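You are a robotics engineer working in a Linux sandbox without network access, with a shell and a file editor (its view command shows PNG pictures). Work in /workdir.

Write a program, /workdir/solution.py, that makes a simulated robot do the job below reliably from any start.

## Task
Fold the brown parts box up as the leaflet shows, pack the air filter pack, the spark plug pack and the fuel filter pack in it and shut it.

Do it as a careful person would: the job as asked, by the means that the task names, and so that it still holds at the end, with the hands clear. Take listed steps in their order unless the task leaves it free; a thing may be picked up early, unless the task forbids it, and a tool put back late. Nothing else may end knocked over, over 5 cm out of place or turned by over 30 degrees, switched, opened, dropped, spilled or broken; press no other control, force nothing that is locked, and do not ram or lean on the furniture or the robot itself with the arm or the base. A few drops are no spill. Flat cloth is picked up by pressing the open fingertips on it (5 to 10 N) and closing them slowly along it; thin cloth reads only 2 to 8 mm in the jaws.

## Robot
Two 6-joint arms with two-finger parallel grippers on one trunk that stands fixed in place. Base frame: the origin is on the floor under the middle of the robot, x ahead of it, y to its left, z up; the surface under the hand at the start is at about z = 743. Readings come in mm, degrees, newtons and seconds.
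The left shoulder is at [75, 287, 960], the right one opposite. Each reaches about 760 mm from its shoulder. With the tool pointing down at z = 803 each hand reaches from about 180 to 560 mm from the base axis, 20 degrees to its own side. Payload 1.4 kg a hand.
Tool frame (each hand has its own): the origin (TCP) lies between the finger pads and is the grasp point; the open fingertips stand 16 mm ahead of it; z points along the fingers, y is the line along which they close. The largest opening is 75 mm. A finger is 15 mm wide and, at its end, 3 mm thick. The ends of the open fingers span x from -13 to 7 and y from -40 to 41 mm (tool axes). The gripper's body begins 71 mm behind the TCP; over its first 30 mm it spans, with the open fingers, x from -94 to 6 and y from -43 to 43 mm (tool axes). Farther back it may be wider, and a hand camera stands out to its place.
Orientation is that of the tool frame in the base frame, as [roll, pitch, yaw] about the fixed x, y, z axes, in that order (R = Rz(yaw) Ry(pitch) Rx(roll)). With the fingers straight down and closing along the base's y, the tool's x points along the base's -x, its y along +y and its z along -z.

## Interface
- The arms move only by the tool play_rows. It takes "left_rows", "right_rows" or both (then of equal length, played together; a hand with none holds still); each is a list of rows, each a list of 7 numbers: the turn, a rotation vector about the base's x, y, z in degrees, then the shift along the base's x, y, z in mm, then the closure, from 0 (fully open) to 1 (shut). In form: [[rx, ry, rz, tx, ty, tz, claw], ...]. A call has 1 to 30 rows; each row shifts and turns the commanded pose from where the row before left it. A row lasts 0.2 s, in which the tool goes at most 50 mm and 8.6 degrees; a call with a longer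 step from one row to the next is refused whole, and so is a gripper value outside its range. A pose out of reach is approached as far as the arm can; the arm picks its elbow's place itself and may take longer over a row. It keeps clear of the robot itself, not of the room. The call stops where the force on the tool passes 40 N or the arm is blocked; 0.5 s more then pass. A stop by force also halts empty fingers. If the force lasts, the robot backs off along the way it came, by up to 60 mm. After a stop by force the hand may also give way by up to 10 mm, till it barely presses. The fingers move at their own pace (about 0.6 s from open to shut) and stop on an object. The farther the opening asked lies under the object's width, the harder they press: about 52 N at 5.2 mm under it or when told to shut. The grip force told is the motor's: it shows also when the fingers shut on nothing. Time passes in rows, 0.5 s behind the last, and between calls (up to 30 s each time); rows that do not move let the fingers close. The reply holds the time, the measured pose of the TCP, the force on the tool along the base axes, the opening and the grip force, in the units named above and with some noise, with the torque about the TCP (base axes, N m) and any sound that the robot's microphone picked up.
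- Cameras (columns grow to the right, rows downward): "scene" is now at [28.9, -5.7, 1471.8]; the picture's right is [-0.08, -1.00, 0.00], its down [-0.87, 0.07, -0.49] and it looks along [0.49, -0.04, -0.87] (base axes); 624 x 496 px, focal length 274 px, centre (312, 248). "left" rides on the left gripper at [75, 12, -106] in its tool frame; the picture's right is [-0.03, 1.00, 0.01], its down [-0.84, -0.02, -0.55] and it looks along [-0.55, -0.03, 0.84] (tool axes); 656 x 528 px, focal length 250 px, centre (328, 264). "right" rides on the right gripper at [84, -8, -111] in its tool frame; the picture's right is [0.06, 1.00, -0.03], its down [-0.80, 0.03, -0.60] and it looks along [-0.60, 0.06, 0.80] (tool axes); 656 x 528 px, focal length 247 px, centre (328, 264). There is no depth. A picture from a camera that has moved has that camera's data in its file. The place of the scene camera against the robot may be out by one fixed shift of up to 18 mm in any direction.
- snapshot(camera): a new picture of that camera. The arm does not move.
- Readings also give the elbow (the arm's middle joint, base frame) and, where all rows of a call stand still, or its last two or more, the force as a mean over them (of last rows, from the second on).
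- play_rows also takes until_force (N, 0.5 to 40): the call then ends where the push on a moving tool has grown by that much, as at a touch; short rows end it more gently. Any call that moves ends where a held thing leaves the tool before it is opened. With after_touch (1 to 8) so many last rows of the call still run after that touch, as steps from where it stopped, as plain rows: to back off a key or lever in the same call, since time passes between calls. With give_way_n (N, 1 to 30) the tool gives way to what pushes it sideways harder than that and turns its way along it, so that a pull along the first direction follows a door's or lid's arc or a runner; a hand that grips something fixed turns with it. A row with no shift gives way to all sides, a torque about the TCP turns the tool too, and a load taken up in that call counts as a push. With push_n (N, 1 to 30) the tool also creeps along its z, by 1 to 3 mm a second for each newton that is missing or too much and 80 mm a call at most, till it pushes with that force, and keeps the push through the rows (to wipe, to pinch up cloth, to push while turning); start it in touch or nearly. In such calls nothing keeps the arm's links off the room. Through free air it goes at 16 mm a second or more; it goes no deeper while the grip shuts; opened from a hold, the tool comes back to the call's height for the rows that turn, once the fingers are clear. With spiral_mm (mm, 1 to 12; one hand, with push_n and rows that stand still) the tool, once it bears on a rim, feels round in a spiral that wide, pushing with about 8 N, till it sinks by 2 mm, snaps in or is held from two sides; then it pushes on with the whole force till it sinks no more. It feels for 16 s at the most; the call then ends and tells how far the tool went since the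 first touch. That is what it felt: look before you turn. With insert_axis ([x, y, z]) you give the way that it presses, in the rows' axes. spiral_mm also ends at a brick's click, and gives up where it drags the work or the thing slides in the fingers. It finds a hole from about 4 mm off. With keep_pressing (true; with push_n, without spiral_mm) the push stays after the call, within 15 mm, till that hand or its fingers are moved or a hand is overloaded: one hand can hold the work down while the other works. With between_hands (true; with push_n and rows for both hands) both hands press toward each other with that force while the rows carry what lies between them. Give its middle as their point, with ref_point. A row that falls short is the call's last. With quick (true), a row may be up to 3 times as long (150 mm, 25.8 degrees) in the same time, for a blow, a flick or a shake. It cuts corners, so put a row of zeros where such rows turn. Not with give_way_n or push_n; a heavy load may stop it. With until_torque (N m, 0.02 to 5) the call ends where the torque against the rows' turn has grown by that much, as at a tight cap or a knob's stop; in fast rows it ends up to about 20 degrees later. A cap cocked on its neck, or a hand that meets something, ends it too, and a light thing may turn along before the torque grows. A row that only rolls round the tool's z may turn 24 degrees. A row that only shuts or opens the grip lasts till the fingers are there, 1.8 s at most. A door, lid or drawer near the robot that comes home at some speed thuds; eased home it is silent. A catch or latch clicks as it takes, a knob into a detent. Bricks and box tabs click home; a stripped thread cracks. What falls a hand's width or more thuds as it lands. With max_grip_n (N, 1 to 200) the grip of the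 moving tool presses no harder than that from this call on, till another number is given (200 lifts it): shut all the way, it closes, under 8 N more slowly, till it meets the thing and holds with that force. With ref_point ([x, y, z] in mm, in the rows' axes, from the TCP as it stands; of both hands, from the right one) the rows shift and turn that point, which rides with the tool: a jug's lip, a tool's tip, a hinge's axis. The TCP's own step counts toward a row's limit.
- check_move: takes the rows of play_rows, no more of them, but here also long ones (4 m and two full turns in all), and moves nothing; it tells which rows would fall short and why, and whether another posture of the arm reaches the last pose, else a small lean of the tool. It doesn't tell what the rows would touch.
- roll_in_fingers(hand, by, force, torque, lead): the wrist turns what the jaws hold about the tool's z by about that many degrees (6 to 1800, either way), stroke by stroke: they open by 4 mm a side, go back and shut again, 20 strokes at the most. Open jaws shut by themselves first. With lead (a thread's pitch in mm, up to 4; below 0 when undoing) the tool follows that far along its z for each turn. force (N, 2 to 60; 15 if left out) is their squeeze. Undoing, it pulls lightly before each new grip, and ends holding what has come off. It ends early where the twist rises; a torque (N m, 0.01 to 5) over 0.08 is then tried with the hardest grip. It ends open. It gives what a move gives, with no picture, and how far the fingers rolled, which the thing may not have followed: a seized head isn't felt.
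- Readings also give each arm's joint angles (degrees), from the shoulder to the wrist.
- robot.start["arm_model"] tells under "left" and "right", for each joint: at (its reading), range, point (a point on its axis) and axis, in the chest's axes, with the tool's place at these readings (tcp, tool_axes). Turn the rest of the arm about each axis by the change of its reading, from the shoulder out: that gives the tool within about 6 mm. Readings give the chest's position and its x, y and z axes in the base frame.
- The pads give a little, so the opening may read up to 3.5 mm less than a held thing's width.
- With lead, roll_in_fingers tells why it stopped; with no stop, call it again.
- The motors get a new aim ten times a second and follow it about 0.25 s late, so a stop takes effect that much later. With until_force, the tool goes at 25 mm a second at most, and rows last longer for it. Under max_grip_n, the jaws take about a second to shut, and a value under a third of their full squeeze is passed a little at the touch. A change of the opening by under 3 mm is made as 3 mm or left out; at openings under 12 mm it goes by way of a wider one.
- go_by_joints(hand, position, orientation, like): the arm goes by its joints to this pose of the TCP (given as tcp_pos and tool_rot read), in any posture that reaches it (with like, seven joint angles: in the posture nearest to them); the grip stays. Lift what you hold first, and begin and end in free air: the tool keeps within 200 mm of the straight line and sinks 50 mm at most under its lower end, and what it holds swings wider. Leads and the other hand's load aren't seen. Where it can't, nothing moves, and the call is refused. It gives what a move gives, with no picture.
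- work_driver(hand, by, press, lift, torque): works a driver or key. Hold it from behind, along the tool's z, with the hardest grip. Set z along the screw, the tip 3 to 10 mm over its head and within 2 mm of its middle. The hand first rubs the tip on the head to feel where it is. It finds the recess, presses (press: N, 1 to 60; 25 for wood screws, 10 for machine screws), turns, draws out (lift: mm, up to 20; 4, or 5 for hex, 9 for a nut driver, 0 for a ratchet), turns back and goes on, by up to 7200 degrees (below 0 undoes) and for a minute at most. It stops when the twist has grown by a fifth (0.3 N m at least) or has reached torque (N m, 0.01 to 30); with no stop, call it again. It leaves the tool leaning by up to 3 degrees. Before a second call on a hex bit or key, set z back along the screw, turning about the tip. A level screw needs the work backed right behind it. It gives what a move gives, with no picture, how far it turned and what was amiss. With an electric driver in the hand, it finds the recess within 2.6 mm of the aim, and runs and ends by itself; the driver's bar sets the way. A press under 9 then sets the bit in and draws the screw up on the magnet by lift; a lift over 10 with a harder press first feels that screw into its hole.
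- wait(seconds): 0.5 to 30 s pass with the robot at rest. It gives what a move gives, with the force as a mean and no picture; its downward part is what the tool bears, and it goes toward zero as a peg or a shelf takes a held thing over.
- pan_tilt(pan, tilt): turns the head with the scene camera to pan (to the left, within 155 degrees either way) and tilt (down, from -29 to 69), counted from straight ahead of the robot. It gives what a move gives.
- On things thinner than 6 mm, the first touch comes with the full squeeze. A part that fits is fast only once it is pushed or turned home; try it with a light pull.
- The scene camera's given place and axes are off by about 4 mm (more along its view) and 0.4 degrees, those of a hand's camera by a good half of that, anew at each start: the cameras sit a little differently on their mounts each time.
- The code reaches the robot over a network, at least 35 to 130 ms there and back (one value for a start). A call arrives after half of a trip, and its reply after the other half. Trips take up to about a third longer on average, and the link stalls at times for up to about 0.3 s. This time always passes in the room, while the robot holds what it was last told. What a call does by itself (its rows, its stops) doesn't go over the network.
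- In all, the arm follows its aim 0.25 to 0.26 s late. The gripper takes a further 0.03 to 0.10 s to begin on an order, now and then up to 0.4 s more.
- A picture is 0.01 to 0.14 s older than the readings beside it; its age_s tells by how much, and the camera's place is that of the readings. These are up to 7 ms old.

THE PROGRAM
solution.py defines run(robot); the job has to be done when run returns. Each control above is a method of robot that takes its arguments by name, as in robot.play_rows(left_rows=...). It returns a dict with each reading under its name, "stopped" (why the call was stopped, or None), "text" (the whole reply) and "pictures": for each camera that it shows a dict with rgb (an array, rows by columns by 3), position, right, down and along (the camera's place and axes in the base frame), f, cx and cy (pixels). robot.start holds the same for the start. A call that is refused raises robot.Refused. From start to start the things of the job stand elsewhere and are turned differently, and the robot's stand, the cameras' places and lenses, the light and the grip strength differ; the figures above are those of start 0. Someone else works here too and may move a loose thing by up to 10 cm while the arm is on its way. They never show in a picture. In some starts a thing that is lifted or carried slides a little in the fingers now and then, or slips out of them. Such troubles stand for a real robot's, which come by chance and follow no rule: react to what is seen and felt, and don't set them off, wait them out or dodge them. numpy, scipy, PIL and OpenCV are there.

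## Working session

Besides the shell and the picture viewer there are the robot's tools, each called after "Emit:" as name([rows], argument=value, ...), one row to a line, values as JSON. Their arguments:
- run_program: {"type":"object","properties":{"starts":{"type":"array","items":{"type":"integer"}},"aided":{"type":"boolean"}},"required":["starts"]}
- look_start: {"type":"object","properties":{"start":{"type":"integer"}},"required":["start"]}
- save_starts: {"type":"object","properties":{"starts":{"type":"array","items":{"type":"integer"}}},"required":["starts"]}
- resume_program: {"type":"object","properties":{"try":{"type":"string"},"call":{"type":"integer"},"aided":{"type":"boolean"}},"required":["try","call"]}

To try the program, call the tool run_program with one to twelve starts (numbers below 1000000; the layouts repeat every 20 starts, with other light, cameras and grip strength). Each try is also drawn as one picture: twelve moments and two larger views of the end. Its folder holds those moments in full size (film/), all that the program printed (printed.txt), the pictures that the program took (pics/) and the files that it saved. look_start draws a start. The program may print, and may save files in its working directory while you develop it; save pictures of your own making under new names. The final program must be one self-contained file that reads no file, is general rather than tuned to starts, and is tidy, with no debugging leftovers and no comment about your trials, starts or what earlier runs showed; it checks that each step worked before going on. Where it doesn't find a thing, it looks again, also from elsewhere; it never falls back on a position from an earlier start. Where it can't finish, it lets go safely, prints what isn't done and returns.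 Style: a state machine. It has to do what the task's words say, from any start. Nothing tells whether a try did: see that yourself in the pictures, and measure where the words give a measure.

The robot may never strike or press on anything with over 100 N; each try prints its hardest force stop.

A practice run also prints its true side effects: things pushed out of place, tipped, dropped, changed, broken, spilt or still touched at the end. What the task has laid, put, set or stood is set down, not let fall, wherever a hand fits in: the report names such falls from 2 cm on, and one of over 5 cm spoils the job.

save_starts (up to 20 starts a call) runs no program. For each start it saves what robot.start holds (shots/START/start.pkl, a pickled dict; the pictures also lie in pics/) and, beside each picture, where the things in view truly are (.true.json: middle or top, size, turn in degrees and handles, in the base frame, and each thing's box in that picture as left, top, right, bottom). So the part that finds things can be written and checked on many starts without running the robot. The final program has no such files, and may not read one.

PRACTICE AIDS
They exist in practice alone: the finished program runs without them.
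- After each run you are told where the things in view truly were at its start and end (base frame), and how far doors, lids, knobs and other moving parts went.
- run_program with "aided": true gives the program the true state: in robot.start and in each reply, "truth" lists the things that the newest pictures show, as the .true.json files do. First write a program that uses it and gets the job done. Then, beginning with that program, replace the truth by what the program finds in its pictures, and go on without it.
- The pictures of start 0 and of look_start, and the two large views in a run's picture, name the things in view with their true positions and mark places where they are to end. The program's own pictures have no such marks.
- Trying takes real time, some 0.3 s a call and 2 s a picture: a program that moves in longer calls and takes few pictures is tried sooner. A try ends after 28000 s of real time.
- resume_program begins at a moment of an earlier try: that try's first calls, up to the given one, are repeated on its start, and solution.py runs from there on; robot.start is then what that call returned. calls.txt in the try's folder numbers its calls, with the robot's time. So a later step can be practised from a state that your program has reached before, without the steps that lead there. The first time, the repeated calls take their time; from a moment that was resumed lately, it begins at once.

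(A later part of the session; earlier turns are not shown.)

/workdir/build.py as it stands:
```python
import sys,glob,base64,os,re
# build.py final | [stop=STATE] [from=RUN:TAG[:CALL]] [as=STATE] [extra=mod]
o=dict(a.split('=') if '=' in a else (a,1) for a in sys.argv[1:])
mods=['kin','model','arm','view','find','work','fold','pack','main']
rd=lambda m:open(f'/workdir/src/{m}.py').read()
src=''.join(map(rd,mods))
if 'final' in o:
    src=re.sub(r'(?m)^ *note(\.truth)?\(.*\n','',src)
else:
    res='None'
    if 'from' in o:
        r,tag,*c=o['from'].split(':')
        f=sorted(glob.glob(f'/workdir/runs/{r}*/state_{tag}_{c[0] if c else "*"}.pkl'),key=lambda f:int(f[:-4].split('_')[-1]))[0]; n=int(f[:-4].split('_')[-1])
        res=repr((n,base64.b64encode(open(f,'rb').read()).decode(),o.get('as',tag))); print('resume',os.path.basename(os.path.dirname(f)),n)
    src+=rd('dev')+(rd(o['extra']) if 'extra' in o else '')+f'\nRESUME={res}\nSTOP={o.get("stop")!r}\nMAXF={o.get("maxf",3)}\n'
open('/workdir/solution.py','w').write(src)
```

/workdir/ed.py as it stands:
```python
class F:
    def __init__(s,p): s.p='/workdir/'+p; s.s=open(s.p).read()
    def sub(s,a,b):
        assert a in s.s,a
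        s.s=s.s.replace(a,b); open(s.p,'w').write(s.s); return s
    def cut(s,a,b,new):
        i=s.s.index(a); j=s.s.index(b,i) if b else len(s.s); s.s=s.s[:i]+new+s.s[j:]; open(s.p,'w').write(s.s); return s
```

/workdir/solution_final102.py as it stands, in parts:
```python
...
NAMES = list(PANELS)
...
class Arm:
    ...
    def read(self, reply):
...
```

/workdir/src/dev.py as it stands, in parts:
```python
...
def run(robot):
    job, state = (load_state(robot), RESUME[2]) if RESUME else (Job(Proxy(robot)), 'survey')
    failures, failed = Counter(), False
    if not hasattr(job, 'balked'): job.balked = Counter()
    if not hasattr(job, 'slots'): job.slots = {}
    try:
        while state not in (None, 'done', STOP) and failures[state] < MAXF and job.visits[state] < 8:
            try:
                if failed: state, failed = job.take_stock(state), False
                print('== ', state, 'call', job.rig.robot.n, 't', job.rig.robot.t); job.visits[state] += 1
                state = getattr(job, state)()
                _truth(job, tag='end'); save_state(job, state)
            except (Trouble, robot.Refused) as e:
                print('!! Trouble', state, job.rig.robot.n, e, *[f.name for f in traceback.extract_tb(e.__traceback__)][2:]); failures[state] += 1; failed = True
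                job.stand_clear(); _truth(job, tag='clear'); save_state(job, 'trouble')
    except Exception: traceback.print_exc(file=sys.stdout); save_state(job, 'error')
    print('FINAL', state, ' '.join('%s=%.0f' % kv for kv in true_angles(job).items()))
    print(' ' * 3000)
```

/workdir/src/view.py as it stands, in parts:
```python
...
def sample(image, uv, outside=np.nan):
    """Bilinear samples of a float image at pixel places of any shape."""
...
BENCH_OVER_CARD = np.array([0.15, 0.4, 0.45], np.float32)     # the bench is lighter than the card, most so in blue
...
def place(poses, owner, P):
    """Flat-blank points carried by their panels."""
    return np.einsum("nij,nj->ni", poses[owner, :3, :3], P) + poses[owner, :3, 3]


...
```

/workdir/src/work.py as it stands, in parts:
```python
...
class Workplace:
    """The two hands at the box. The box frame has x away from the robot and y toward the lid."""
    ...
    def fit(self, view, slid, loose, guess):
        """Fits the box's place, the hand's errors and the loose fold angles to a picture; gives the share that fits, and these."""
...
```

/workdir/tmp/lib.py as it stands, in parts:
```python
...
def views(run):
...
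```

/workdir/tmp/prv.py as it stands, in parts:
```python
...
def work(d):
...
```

View /workdir/tmp/a.png

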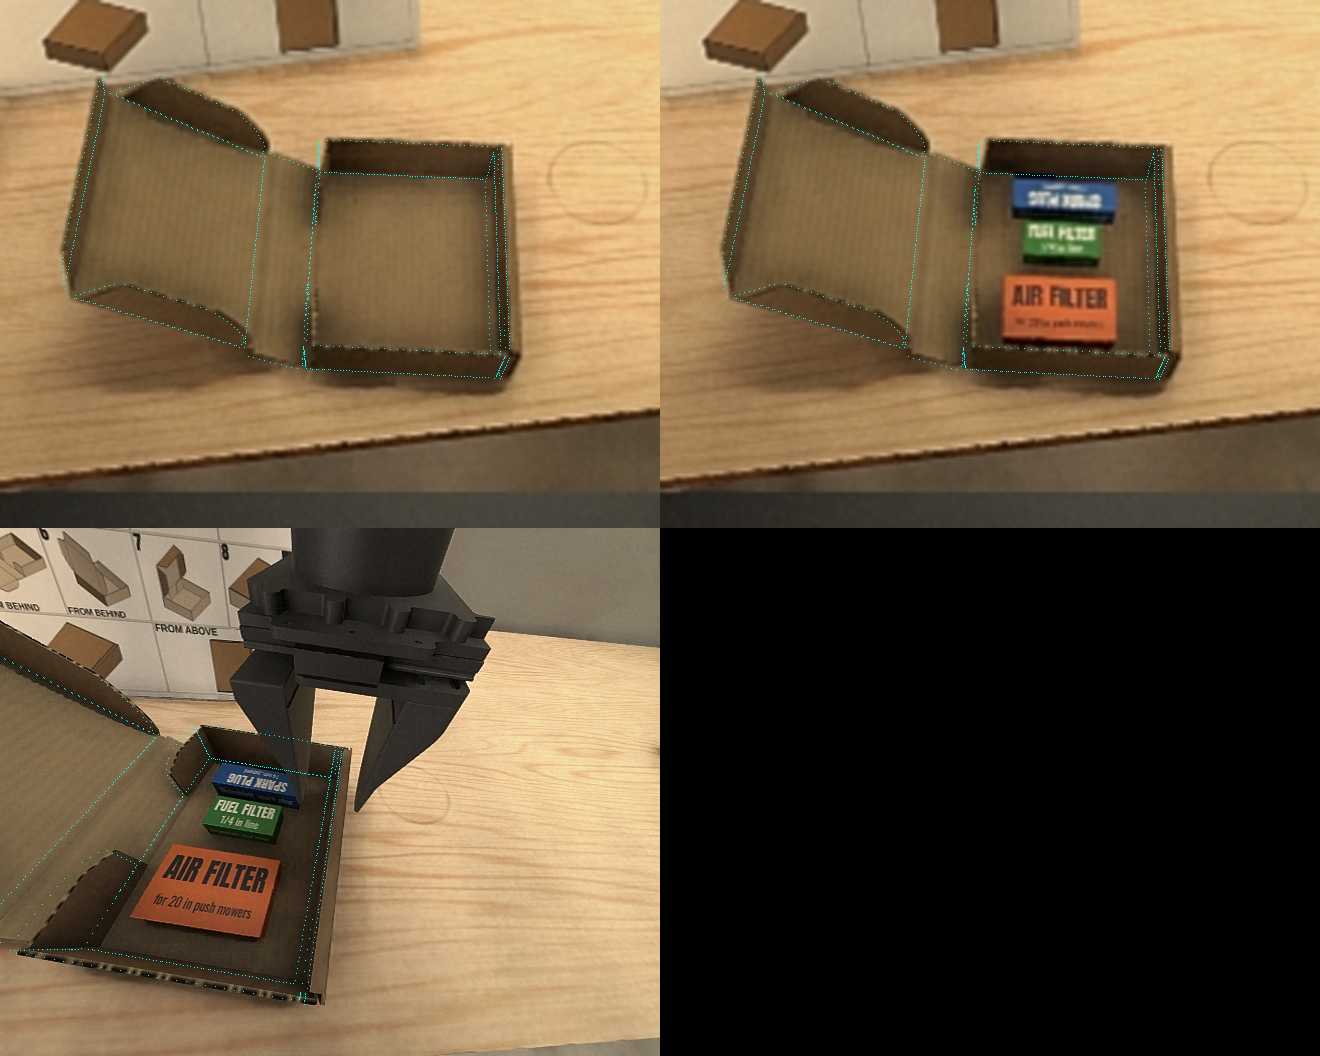

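```bash
cd /workdir && sed -n 1,29p src/view.py; sed -n 53,115p src/view.py; sed -n 159,231p src/view.py
```

```text
# ---- Pictures ----

class View:
    """A picture with its camera; a hand camera's place follows the arm's calibration."""

    def __init__(self, picture, arm=None):
        self.rgb = np.asarray(picture["rgb"])
        self.log = np.log(self.rgb.astype(np.float32) + 6)
        self.f = float(picture["f"])
        self.centre = np.array([picture["cx"], picture["cy"]], float) - 0.5
        u, _, vt = np.linalg.svd(np.array([picture["right"], picture["down"], picture["along"]], float).T)
        self.given = pose(picture["position"], u @ vt)
        self.arm = arm
        self.name = arm.name if arm else "scene"
        self.fix = np.zeros(6)           # the scene camera's error
        self.bench = None
        self.tint = USUAL_TINT
        self.slope = None
        self.gripper = np.zeros(self.rgb.shape[:2], np.uint8)
        if arm:
            self.state = arm.state()
            self.width = arm.width
            self.bracket = inv(arm.as_read) @ self.given
            for part in gripper_parts(self.width):
                fill(self.gripper, self, apply(self.from_tool(arm.mount), part))
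            self.gripper = cv2.dilate(self.gripper, np.ones((9, 9), np.uint8))


    def on_plane(self, uv, z):
        C = self.camera()
        uv = np.asarray(uv, float)
        d = np.concatenate([(uv - self.centre) / self.f, np.ones(uv.shape[:-1] + (1,))], -1) @ C[:3, :3].T
        return C[:3, 3] + d * (z - C[2, 3]) / d[..., 2:]

    def off_bench(self, uv):
        """Which pixels look past the bench's edge, where the background is darker than the card."""
        return np.ones(len(uv), bool) if self.bench is None else self.bench.depth(self.on_plane(uv, self.bench.z)) < 6


def small_pose(m):
    return pose(m[:3], rot(m[3:]))


def sample(image, uv, outside=np.nan):
    """Bilinear samples of a float image at pixel places of any shape."""
    flat = np.clip(uv.reshape(-1, 2), -9, 9999).astype(np.float32)
    pad = (-len(flat)) % 512
    grid = np.vstack([flat, np.zeros((pad, 2), np.float32)]).reshape(-1, 512, 2)
    out = cv2.remap(image, grid, None, cv2.INTER_LINEAR, borderMode=cv2.BORDER_CONSTANT, borderValue=(outside,) * 4)
    return out.reshape((-1,) + image.shape[2:])[:len(flat)].reshape(uv.shape[:-1] + image.shape[2:])


def in_polygon(polygon, P):
    """Which of the points P[..., 2] lie in the polygon."""
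    inside = np.zeros(P.shape[:-1], bool)
    for (x0, y0), (x1, y1) in zip(polygon, polygon[1:] + polygon[:1]):
        if y0 != y1:
            inside ^= ((y0 > P[..., 1]) != (y1 > P[..., 1])) & (P[..., 0] < x0 + (x1 - x0) * (P[..., 1] - y0) / (y1 - y0))
    return inside


def edge_samples(step=5.0):
    """Points along all panels' edges in the flat blank, with outward normals and panel numbers."""
    points, normals, owners = [], [], []
    for k, (_, _, _, polygon) in enumerate(PANELS.values()):
        corners = np.array(polygon, float)
        sense = np.sign(cv2.contourArea(corners.astype(np.float32), True))
        for a, b in zip(corners, np.roll(corners, -1, 0)):
            length = np.linalg.norm(b - a)
            d = (b - a) / length
            for t in np.arange(4, length - 3, step):
                points.append([*(a + d * t), 0])
                normals.append([d[1] * sense, -d[0] * sense, 0])
                owners.append(k)
    return np.array(points), np.array(normals), np.array(owners)


EDGE, EDGE_NORMAL, EDGE_OWNER = edge_samples()
_free = ~np.any([in_polygon(p[3], (EDGE + EDGE_NORMAL * 6)[:, :2]) for p in PANELS.values()], 0)
OUTLINE, OUTWARD = EDGE[_free], EDGE_NORMAL[_free]
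TONES = np.array([[1 / 3, 1.5, 0], [1 / 3, -1.5, 0.7], [1 / 3, 0, -0.7]], np.float32)      # lightness, redness, yellowness
BENCH_OVER_CARD = np.array([0.15, 0.4, 0.45], np.float32)     # the bench is lighter than the card, most so in blue
USUAL_TINT = np.array([-0.7, 0.25, 0.45], np.float32)         # and less red
WARM = np.array([1, 0, -1], np.float32)


def flat_pose(b):
    return pose(b[:3], rz(b[3]))


def card_mask(view, poses, panels=range(len(NAMES))):
    """Where the panels, posed in camera coordinates, cover the picture."""
    mask = np.zeros(view.rgb.shape[:2], np.uint8)
    for k in panels:
        fill(mask, view, apply(poses[k], [(x, y, z) for x, y in PANELS[NAMES[k]][3] for z in (-THICK / 2, THICK / 2)]))
    return mask


def silhouette(view, poses):
    """The edge points that stand against the background: panel numbers, blank points, pixels and normals."""
    Q = place(poses, EDGE_OWNER, EDGE)
    uv = view.pixels(Q)
    along = view.pixels(place(poses, EDGE_OWNER, EDGE + np.cross(EDGE_NORMAL, [0, 0, 1]))) - uv
    stretch = np.linalg.norm(along, axis=1)
    n = along[:, ::-1] * [1, -1] / np.maximum(stretch, 1e-9)[:, None]
    n *= np.sign(((view.pixels(place(poses, EDGE_OWNER, EDGE + EDGE_NORMAL)) - uv) * n).sum(1, keepdims=True))
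    P = EDGE.copy()
    P[:, 2] = THICK / 2 * np.sign(((view.pixels(place(poses, EDGE_OWNER, EDGE + [0, 0, 1])) - uv) * n).sum(1))
    uv = view.pixels(place(poses, EDGE_OWNER, P))
    covered = (card_mask(view, poses) | view.gripper).astype(np.float32)
    ok = (Q[:, 2] > 40) & (stretch > 0.1) & (sample(view.gripper.astype(np.float32), uv, 1.0) == 0)
    for d in (2.5, 6.0):
        ok &= sample(covered, uv + n * d, 1.0) < 0.3
    return EDGE_OWNER[ok], P[ok], uv[ok], n[ok]


def match_edges(view, poses, reach):
    """Finds the card's silhouette near its expected place; gives the matches and the number looked for."""
    owner, P, uv, n = silhouette(view, poses)
    if len(P) == 0:
        return (owner, P, uv, n), 0
    along = n[:, ::-1] * [1, -1]
    s = np.arange(-reach - 2.5, reach + 2.51, 0.5)
    line, s = uv[:, None] + n[:, None] * s[None, :, None], s[5:-5]
    image = cv2.GaussianBlur(view.log, (0, 0), 0.6 if reach < 8 else 1.2)
    colour = sum(sample(image, line + k * along[:, None]) for k in (-1.5, 0, 1.5)) / 3
    at = {d: colour[:, 5 + d:5 + d + len(s)] for d in range(-5, 6)}
    lighter = (at[2] - at[-2]) @ BENCH_OVER_CARD
    tinted = sum(at[d] - at[-d] for d in range(2, 6)) @ view.tint / 4
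    darker = np.maximum(np.minimum(-lighter / 2, tinted), np.minimum(-lighter, (at[-2] - at[2]) @ WARM) * view.off_bench(uv)[:, None])
    step = np.nan_to_num(np.maximum(lighter, darker) + np.clip(tinted, -0.1, 0.15)) * (at[-2] @ WARM > 0.25)
    i = np.clip(np.argmax(step * (1 - 0.3 * np.abs(s) / reach), 1), 1, len(s) - 2)
    k = np.arange(len(i))
    a, b, c = step[k, i - 1], step[k, i], step[k, i + 1]
    shift = s[i] + 0.5 * np.clip(0.5 * (a - c) / np.minimum(a - 2 * b + c, -1e-6), -1, 1)
    ok = (b > 0.072) & (a > 0) & (c > 0)
    return (owner[ok], P[ok], (uv + n * shift[:, None])[ok], n[ok]), len(P)


def bench_tint(view, poses):
    """The way in which the bench's hue differs from the card's, which still shows where they are equally light."""
    _, _, uv, n = silhouette(view, poses)
    step = np.nanmedian(np.vstack([sample(view.log, uv + n * d) - sample(view.log, uv - n * d) for d in (4, 5, 6, 7)]), 0)
    step -= step.mean()
    return step / max(np.linalg.norm(step), 0.08)


def misses(view, poses, matches):
    owner, P, uv, n = matches
    return ((view.pixels(place(poses, owner, P)) - uv) * n).sum(1)


def in_sight(poses, Q):
    """Which points no panel hides; all in camera coordinates."""
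    clear = Q[:, 2] > 40
    for T, (_, _, _, polygon) in zip(poses, PANELS.values()):
        eye, P = inv(T)[:3, 3], apply(inv(T), Q)
        through = (P[:, 2] * eye[2] < 0) & (np.abs(P[:, 2]) > 2)
        t = eye[2] / np.where(through, eye[2] - P[:, 2], 1.0)
        clear &= ~(through & in_polygon(polygon, (eye + (P - eye) * t[:, None])[:, :2]))
    return clear
```

```bash
cd /workdir && python3 - <<'EOF'
from ed import F
v=F('src/view.py')
v.sub('''    i = np.clip(np.argmax(step * (1 - 0.3 * np.abs(s) / reach), 1), 1, len(s) - 2)
''','''    # The inner edge of the front wall's top is a step too, but the bench begins only a wall's thickness beyond it.
    beyond = sample(image, line[:, 5:-5] + (n * (1 + 10 * view.f / place(poses, owner, P)[:, 2:]))[:, None])
    early = np.nan_to_num((beyond - at[2]) @ BENCH_OVER_CARD).clip(0) * np.isin(owner, WALL_TOP)[:, None] * EARLY
    i = np.clip(np.argmax(step * (1 - 0.3 * np.abs(s) / reach) / (1 + (early / 0.4) ** 4), 1), 1, len(s) - 2)
''')
v.sub('''TONES =''','''WALL_TOP = [NAMES.index("front"), NAMES.index("rim")]
EARLY = 1
TONES =''')
EOF
cat > tmp/r5.py <<'EOF'
import sys; sys.path.insert(0,'/workdir/tmp')
import lib
from lib import *
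exec(compile(open('/workdir/src/work.py').read(),'work','exec'),lib.__dict__)
from multiprocessing import Pool
def one(run):
    V=list(views(run)); out={0:[],1:[]}
    base=None
    for v in V:
        r=v.r
        if v.name!='scene' or not r['tag'] or 'brown parts box' not in r['truth']: continue
        if r['tag'] not in('end','judge_lid'): continue
        t=r['truth']['brown parts box']
        locked=r['true'].get('inner',0)>80
        if not locked and base is not None and any(abs(a)>1 for a in r['true'].values()): continue
        J=lib.Workplace.__new__(lib.Workplace); J.box=r['box']; J.angles=r['angles']
        for e in (0,1):
            lib.EARLY=e
            sh,box,_,ang=J.fit(v,10.0,['back','lid'] if 0!=J.angles['back']<70 else [],{})
            d=(box[:3,:3].T@(box[:3,3]-t['centre']))[1]
            if not locked: base=d
            else: out[e].append('%5.1f/%.2f'%(d-(base or 0),sh))
    return run+'\n  '+' '.join(out[0])+'\n  '+' '.join(out[1])
with Pool(6) as p: print('\n'.join(p.map(one,sys.argv[1:])))
EOF
nproc; python3 tmp/r5.py 106_start120 094_start50 094_start51 094_start52 094_start54 094_start55 094_start57 094_start82 094_start98 094_start101 094_start103 087_start84 087_start85 087_start87 087_start88 087_start89
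```

```text
Shell command timed out.
Tool interaction exceeded 880.0 seconds.
```

```bash

```

```text
(no output)
```

```bash
cd /workdir && pkill -f r5.py; nproc; free -g | head -2; grep -n "EARLY" src/view.py; sed -i 's/^with Pool.*/for r in sys.argv[1:]: print(one(r),flush=True)/; s/V=list(views(run));/V=views(run);/' tmp/r5.py; export OMP_NUM_THREADS=1 OPENBLAS_NUM_THREADS=1; time timeout 200 python3 tmp/r5.py 106_start120 094_start50
```

```text
2
               total        used        free      shared  buff/cache   available
Mem:               3           0           3           0           0           3
107:EARLY = 1
204:    early = np.nan_to_num((beyond - at[2]) @ BENCH_OVER_CARD).clip(0) * np.isin(owner, WALL_TOP)[:, None] * EARLY
106_start120
    0.4/0.87   5.1/0.77   5.6/0.86   5.5/0.85   5.6/0.85   5.6/0.86   5.6/0.86   5.6/0.86   5.6/0.83   5.5/0.83  -0.8/0.79  -0.6/0.77  -1.2/0.69
    0.4/0.88  -2.2/0.84  -2.5/0.91  -2.4/0.89  -2.4/0.89  -2.4/0.90  -2.5/0.90  -2.4/0.90  -2.5/0.86  -2.4/0.88  -1.3/0.80  -1.1/0.80  -2.1/0.88
094_start50
    0.5/0.84   0.7/0.82   0.9/0.72   4.7/0.89   5.9/0.83   0.2/0.84  -1.5/0.68   1.9/0.68
   -0.0/0.92  -0.2/0.90  -0.5/0.92   4.7/0.89  -0.9/0.81  -0.9/0.91  -1.6/0.69  -1.1/0.74
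real	0m6.913s
user	0m6.411s
sys	0m0.317s
```

```bash
cd /workdir; export OMP_NUM_THREADS=1 OPENBLAS_NUM_THREADS=1; time timeout 400 python3 tmp/r5.py 094_start51 094_start52 094_start54 094_start55 094_start57 094_start82 094_start98 094_start101 094_start103 087_start84 087_start85 087_start87 087_start88 087_start89
```

```text
094_start51
    0.3/0.81   0.4/0.75   7.2/0.69   2.3/0.62   4.5/0.74   0.8/0.81  -3.8/0.53   7.1/0.66
    0.3/0.81  -0.1/0.83   7.1/0.71   2.3/0.62   4.4/0.75   0.6/0.81  -3.9/0.54   6.9/0.66
094_start52
    1.0/0.88   1.0/0.86   8.3/0.83   1.7/0.74   4.9/0.77   0.4/0.90   0.4/0.67   5.8/0.82
    0.7/0.96   0.5/0.98   0.2/0.89   1.7/0.74  -0.1/0.90   0.1/0.95   0.3/0.67   1.3/0.75
094_start54
    0.1/0.92   0.4/0.85   7.0/0.79   0.6/0.88   3.3/0.80  -0.5/0.84  -1.6/0.64   4.6/0.67
   -0.2/0.95  -0.3/0.93  -0.2/0.88   0.6/0.88   1.2/0.86  -1.5/0.88  -1.7/0.65   2.1/0.69
094_start55
    0.1/0.86  -0.4/0.90   7.1/0.81  -0.8/0.99   0.6/0.75  -0.4/0.86   0.7/0.64   3.2/0.85
   -0.1/0.89  -0.4/0.92  -0.2/0.92  -0.8/0.99  -0.5/0.91  -0.7/0.90   0.7/0.65   2.0/0.87
094_start57
    0.1/0.83  -0.4/0.80   6.7/0.78   3.0/0.96   4.8/0.86  -0.0/0.88  -3.3/0.75   1.6/0.66
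   -0.4/0.88  -0.8/0.84   1.3/0.61   3.0/0.95   3.6/0.79  -0.4/0.88  -3.3/0.76   1.1/0.68
094_start82
    0.8/0.80   0.7/0.83   1.3/0.71   2.5/0.73   5.2/0.61   0.5/0.85   1.7/0.75   1.1/0.65
    0.8/0.80   0.2/0.94  -0.0/0.94   1.8/0.73   3.0/0.60   0.5/0.85   1.2/0.75   0.3/0.79
094_start98
   -0.2/0.84  -0.4/0.88   7.2/0.81   2.1/0.94   3.3/0.66   0.4/0.84   0.4/0.61   2.7/0.66
   -0.3/0.89  -0.5/0.92  -1.0/0.94   2.1/0.95  -0.6/0.81  -0.2/0.89   0.4/0.62   0.8/0.76
094_start101
    0.2/0.78   0.3/0.78   8.1/0.75   1.1/0.85   2.5/0.69   1.8/0.80  -1.0/0.74   3.3/0.67
    0.2/0.79  -0.2/0.85  -1.0/0.79   1.1/0.85   1.8/0.71   1.6/0.80  -1.0/0.75   1.6/0.65
094_start103
    0.3/0.79   0.4/0.80   0.7/0.74   1.0/0.77   3.7/0.54  -0.2/0.81  -1.4/0.68   2.4/0.61
    0.3/0.79   0.1/0.85   0.6/0.76   1.0/0.77   3.6/0.55  -0.1/0.81  -1.3/0.67   2.3/0.61
087_start84
    0.3/0.85   0.1/0.83   7.3/0.72   2.5/0.86   3.9/0.70   0.7/0.82  -3.2/0.68   1.3/0.65
   -0.0/0.90  -0.2/0.87   6.7/0.64   2.5/0.86   3.3/0.71  -0.3/0.83  -3.6/0.72  -0.1/0.60
087_start85
    0.6/0.83   0.4/0.85   1.0/0.74   1.0/0.86   4.1/0.73  -0.3/0.84   1.1/0.80   1.7/0.72
    0.1/0.93   0.1/0.92  -0.2/0.94   0.7/0.88  -0.2/0.92  -1.1/0.94   0.9/0.83  -0.0/0.88
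087_start87
   -0.3/0.81  -0.3/0.83   0.0/0.79   1.4/0.88   3.2/0.65   0.2/0.87   0.1/0.65   3.8/0.71
   -0.5/0.83  -0.6/0.92  -0.2/0.82   1.4/0.88   2.3/0.71  -0.2/0.91   0.0/0.68   0.7/0.71
087_start88
    0.4/0.83   0.4/0.82   7.0/0.79   3.6/0.90   5.8/0.85   1.3/0.80   2.8/0.79   2.8/0.65
    0.2/0.86   0.5/0.84  -0.2/0.83   3.6/0.90   0.6/0.79   0.1/0.87   2.7/0.79   1.7/0.63
087_start89
   -0.3/0.79  -0.2/0.50   0.9/0.53   0.7/0.36   0.8/0.78  -1.5/0.75  -1.8/0.71  -0.0/0.70
   -0.9/0.86  -2.6/0.54  -0.3/0.53   0.7/0.36  -1.1/0.83  -1.7/0.76  -2.1/0.75  -1.9/0.72
real	0m57.235s
user	0m51.547s
sys	0m2.917s
```

```bash
cd /workdir && export OMP_NUM_THREADS=1 OPENBLAS_NUM_THREADS=1; python3 - <<'EOF'
from ed import F
F('src/view.py').sub('''(beyond - at[2]) @ BENCH_OVER_CARD).clip(0) * np.isin(owner, WALL_TOP)[:, None] * EARLY''','''(beyond - at[2]) @ (BENCH_OVER_CARD + view.tint * (1 + EARLY))).clip(0) * np.isin(owner, WALL_TOP)[:, None] * 1.3''')
EOF
time timeout 400 python3 tmp/r5.py 094_start50 094_start51 094_start52 094_start54 094_start55 094_start57 094_start82 094_start98 094_start101 094_start103 087_start84 087_start85 087_start87 087_start88 087_start89
```

```text
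094_start50
   -0.0/0.92  -0.4/0.92  -0.5/0.92   4.6/0.87  -1.1/0.83  -0.9/0.92  -1.7/0.69  -1.3/0.70
   -0.0/0.92  -0.4/0.92  -0.5/0.92   4.6/0.87  -1.1/0.83  -0.9/0.92  -1.7/0.70  -1.4/0.71
094_start51
    0.2/0.81  -0.3/0.86   4.3/0.58   2.3/0.62   3.3/0.69   0.9/0.83  -3.9/0.55  -0.3/0.61
    0.1/0.84  -0.3/0.86   3.0/0.56   2.2/0.62   1.7/0.73   0.6/0.82  -3.8/0.56  -1.1/0.66
094_start52
    0.7/0.96   0.4/0.98   0.2/0.91   2.5/0.70  -0.2/0.91   0.1/0.95   0.3/0.68  -0.0/0.74
    0.7/0.96   0.4/0.98   0.2/0.91   2.5/0.70  -0.2/0.91   0.1/0.95   0.4/0.67  -0.1/0.74
094_start54
   -0.4/0.98  -0.6/0.95  -0.8/0.93   0.6/0.88  -0.1/0.92  -2.4/0.90  -1.7/0.65   0.5/0.68
   -0.5/0.98  -0.6/0.96  -0.9/0.93   0.6/0.88  -0.2/0.92  -2.5/0.91  -1.7/0.65   0.1/0.66
094_start55
   -0.2/0.91  -0.5/0.95  -0.2/0.92  -0.8/0.99  -0.7/0.95  -1.1/0.92   0.8/0.66   0.5/0.83
   -0.4/0.95  -0.5/0.95  -0.2/0.92  -0.8/0.99  -0.7/0.95  -1.3/0.93   0.7/0.65   0.2/0.84
094_start57
   -0.7/0.88  -0.9/0.86  -1.1/0.82   3.0/0.95  -0.8/0.81  -1.5/0.94  -3.3/0.76  -1.4/0.69
   -0.6/0.90  -1.2/0.86  -1.2/0.82   3.0/0.95  -1.0/0.82  -1.5/0.95  -3.3/0.76  -1.5/0.72
094_start82
    0.2/0.91   0.1/0.96  -0.1/0.95   1.3/0.78  -0.1/0.79  -0.6/0.93   1.1/0.76   0.3/0.81
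    0.2/0.91   0.1/0.96  -0.1/0.95   1.3/0.80  -0.1/0.79  -0.8/0.93   1.1/0.77   0.3/0.81
094_start98
   -0.4/0.91  -0.6/0.93  -1.1/0.95   2.1/0.95  -0.6/0.81  -0.3/0.91   0.4/0.61   0.7/0.78
   -0.4/0.91  -0.6/0.93  -1.1/0.95   2.1/0.95  -0.6/0.81  -0.3/0.91   0.4/0.62   0.7/0.78
094_start101
    0.0/0.82  -0.3/0.86  -1.0/0.81   1.1/0.85   0.1/0.83   1.6/0.79  -1.0/0.76   0.4/0.70
   -0.2/0.84  -0.4/0.87  -1.0/0.81   1.1/0.85  -0.3/0.85   1.5/0.81  -1.0/0.76   0.2/0.71
094_start103
   -0.2/0.89  -0.3/0.94  -0.1/0.84   1.1/0.77  -0.3/0.81  -1.2/0.88  -1.3/0.68  -0.6/0.74
   -0.2/0.90  -0.2/0.94  -0.3/0.89   1.0/0.76  -0.3/0.81  -1.2/0.89  -1.4/0.68  -0.6/0.75
087_start84
   -0.2/0.94  -0.4/0.94  -1.0/0.82   2.5/0.86  -0.6/0.83  -0.5/0.89  -3.2/0.69  -0.7/0.70
   -0.2/0.94  -0.5/0.94  -1.1/0.85   2.5/0.86  -0.7/0.84  -0.5/0.89  -3.2/0.69  -0.9/0.71
087_start85
    0.1/0.93   0.0/0.93  -0.2/0.94   0.8/0.88  -0.2/0.92  -1.2/0.95   0.9/0.83  -0.0/0.88
    0.1/0.92   0.0/0.93  -0.2/0.94   0.9/0.87  -0.2/0.92  -1.1/0.95   0.9/0.83  -0.0/0.88
087_start87
   -0.8/0.89  -0.7/0.95  -0.8/0.96   1.4/0.88   0.5/0.83  -0.6/0.93   0.0/0.68  -0.7/0.70
   -0.8/0.89  -0.8/0.96  -0.8/0.96   1.4/0.88   0.5/0.83  -0.7/0.93   0.1/0.67  -0.7/0.70
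087_start88
    0.2/0.88   0.4/0.86  -0.4/0.92   3.6/0.90   0.3/0.83  -0.1/0.89   2.7/0.79   0.3/0.64
    0.1/0.89   0.3/0.87  -0.4/0.92   3.6/0.90   0.3/0.83  -0.1/0.89   2.7/0.80  -0.0/0.66
087_start89
   -1.3/0.94  -1.5/0.92  -1.6/0.93   0.9/0.35  -2.0/0.84  -3.1/0.83  -2.2/0.77  -2.0/0.76
   -1.3/0.93  -1.5/0.93  -1.7/0.93  -0.1/0.39  -2.0/0.84  -3.1/0.82  -2.2/0.77  -2.1/0.77
real	0m50.845s
user	0m48.862s
sys	0m1.766s
```

```bash
cd /workdir && python3 - <<'EOF'
from ed import F
F('src/view.py').sub('''(BENCH_OVER_CARD + view.tint * (1 + EARLY))).clip(0) * np.isin(owner, WALL_TOP)[:, None] * 1.3''','''(BENCH_OVER_CARD + 2 * view.tint)).clip(0) * np.isin(owner, WALL_TOP)[:, None]''').sub('(early / 0.4)','(early / 0.3)').sub('EARLY = 1\n','')
F('src/dev.py').sub("job.visits[state] < 8","job.visits[state] < 12")
EOF
python3 build.py maxf=4 && python3 -m py_compile solution.py && echo ok
```

```text
ok
```

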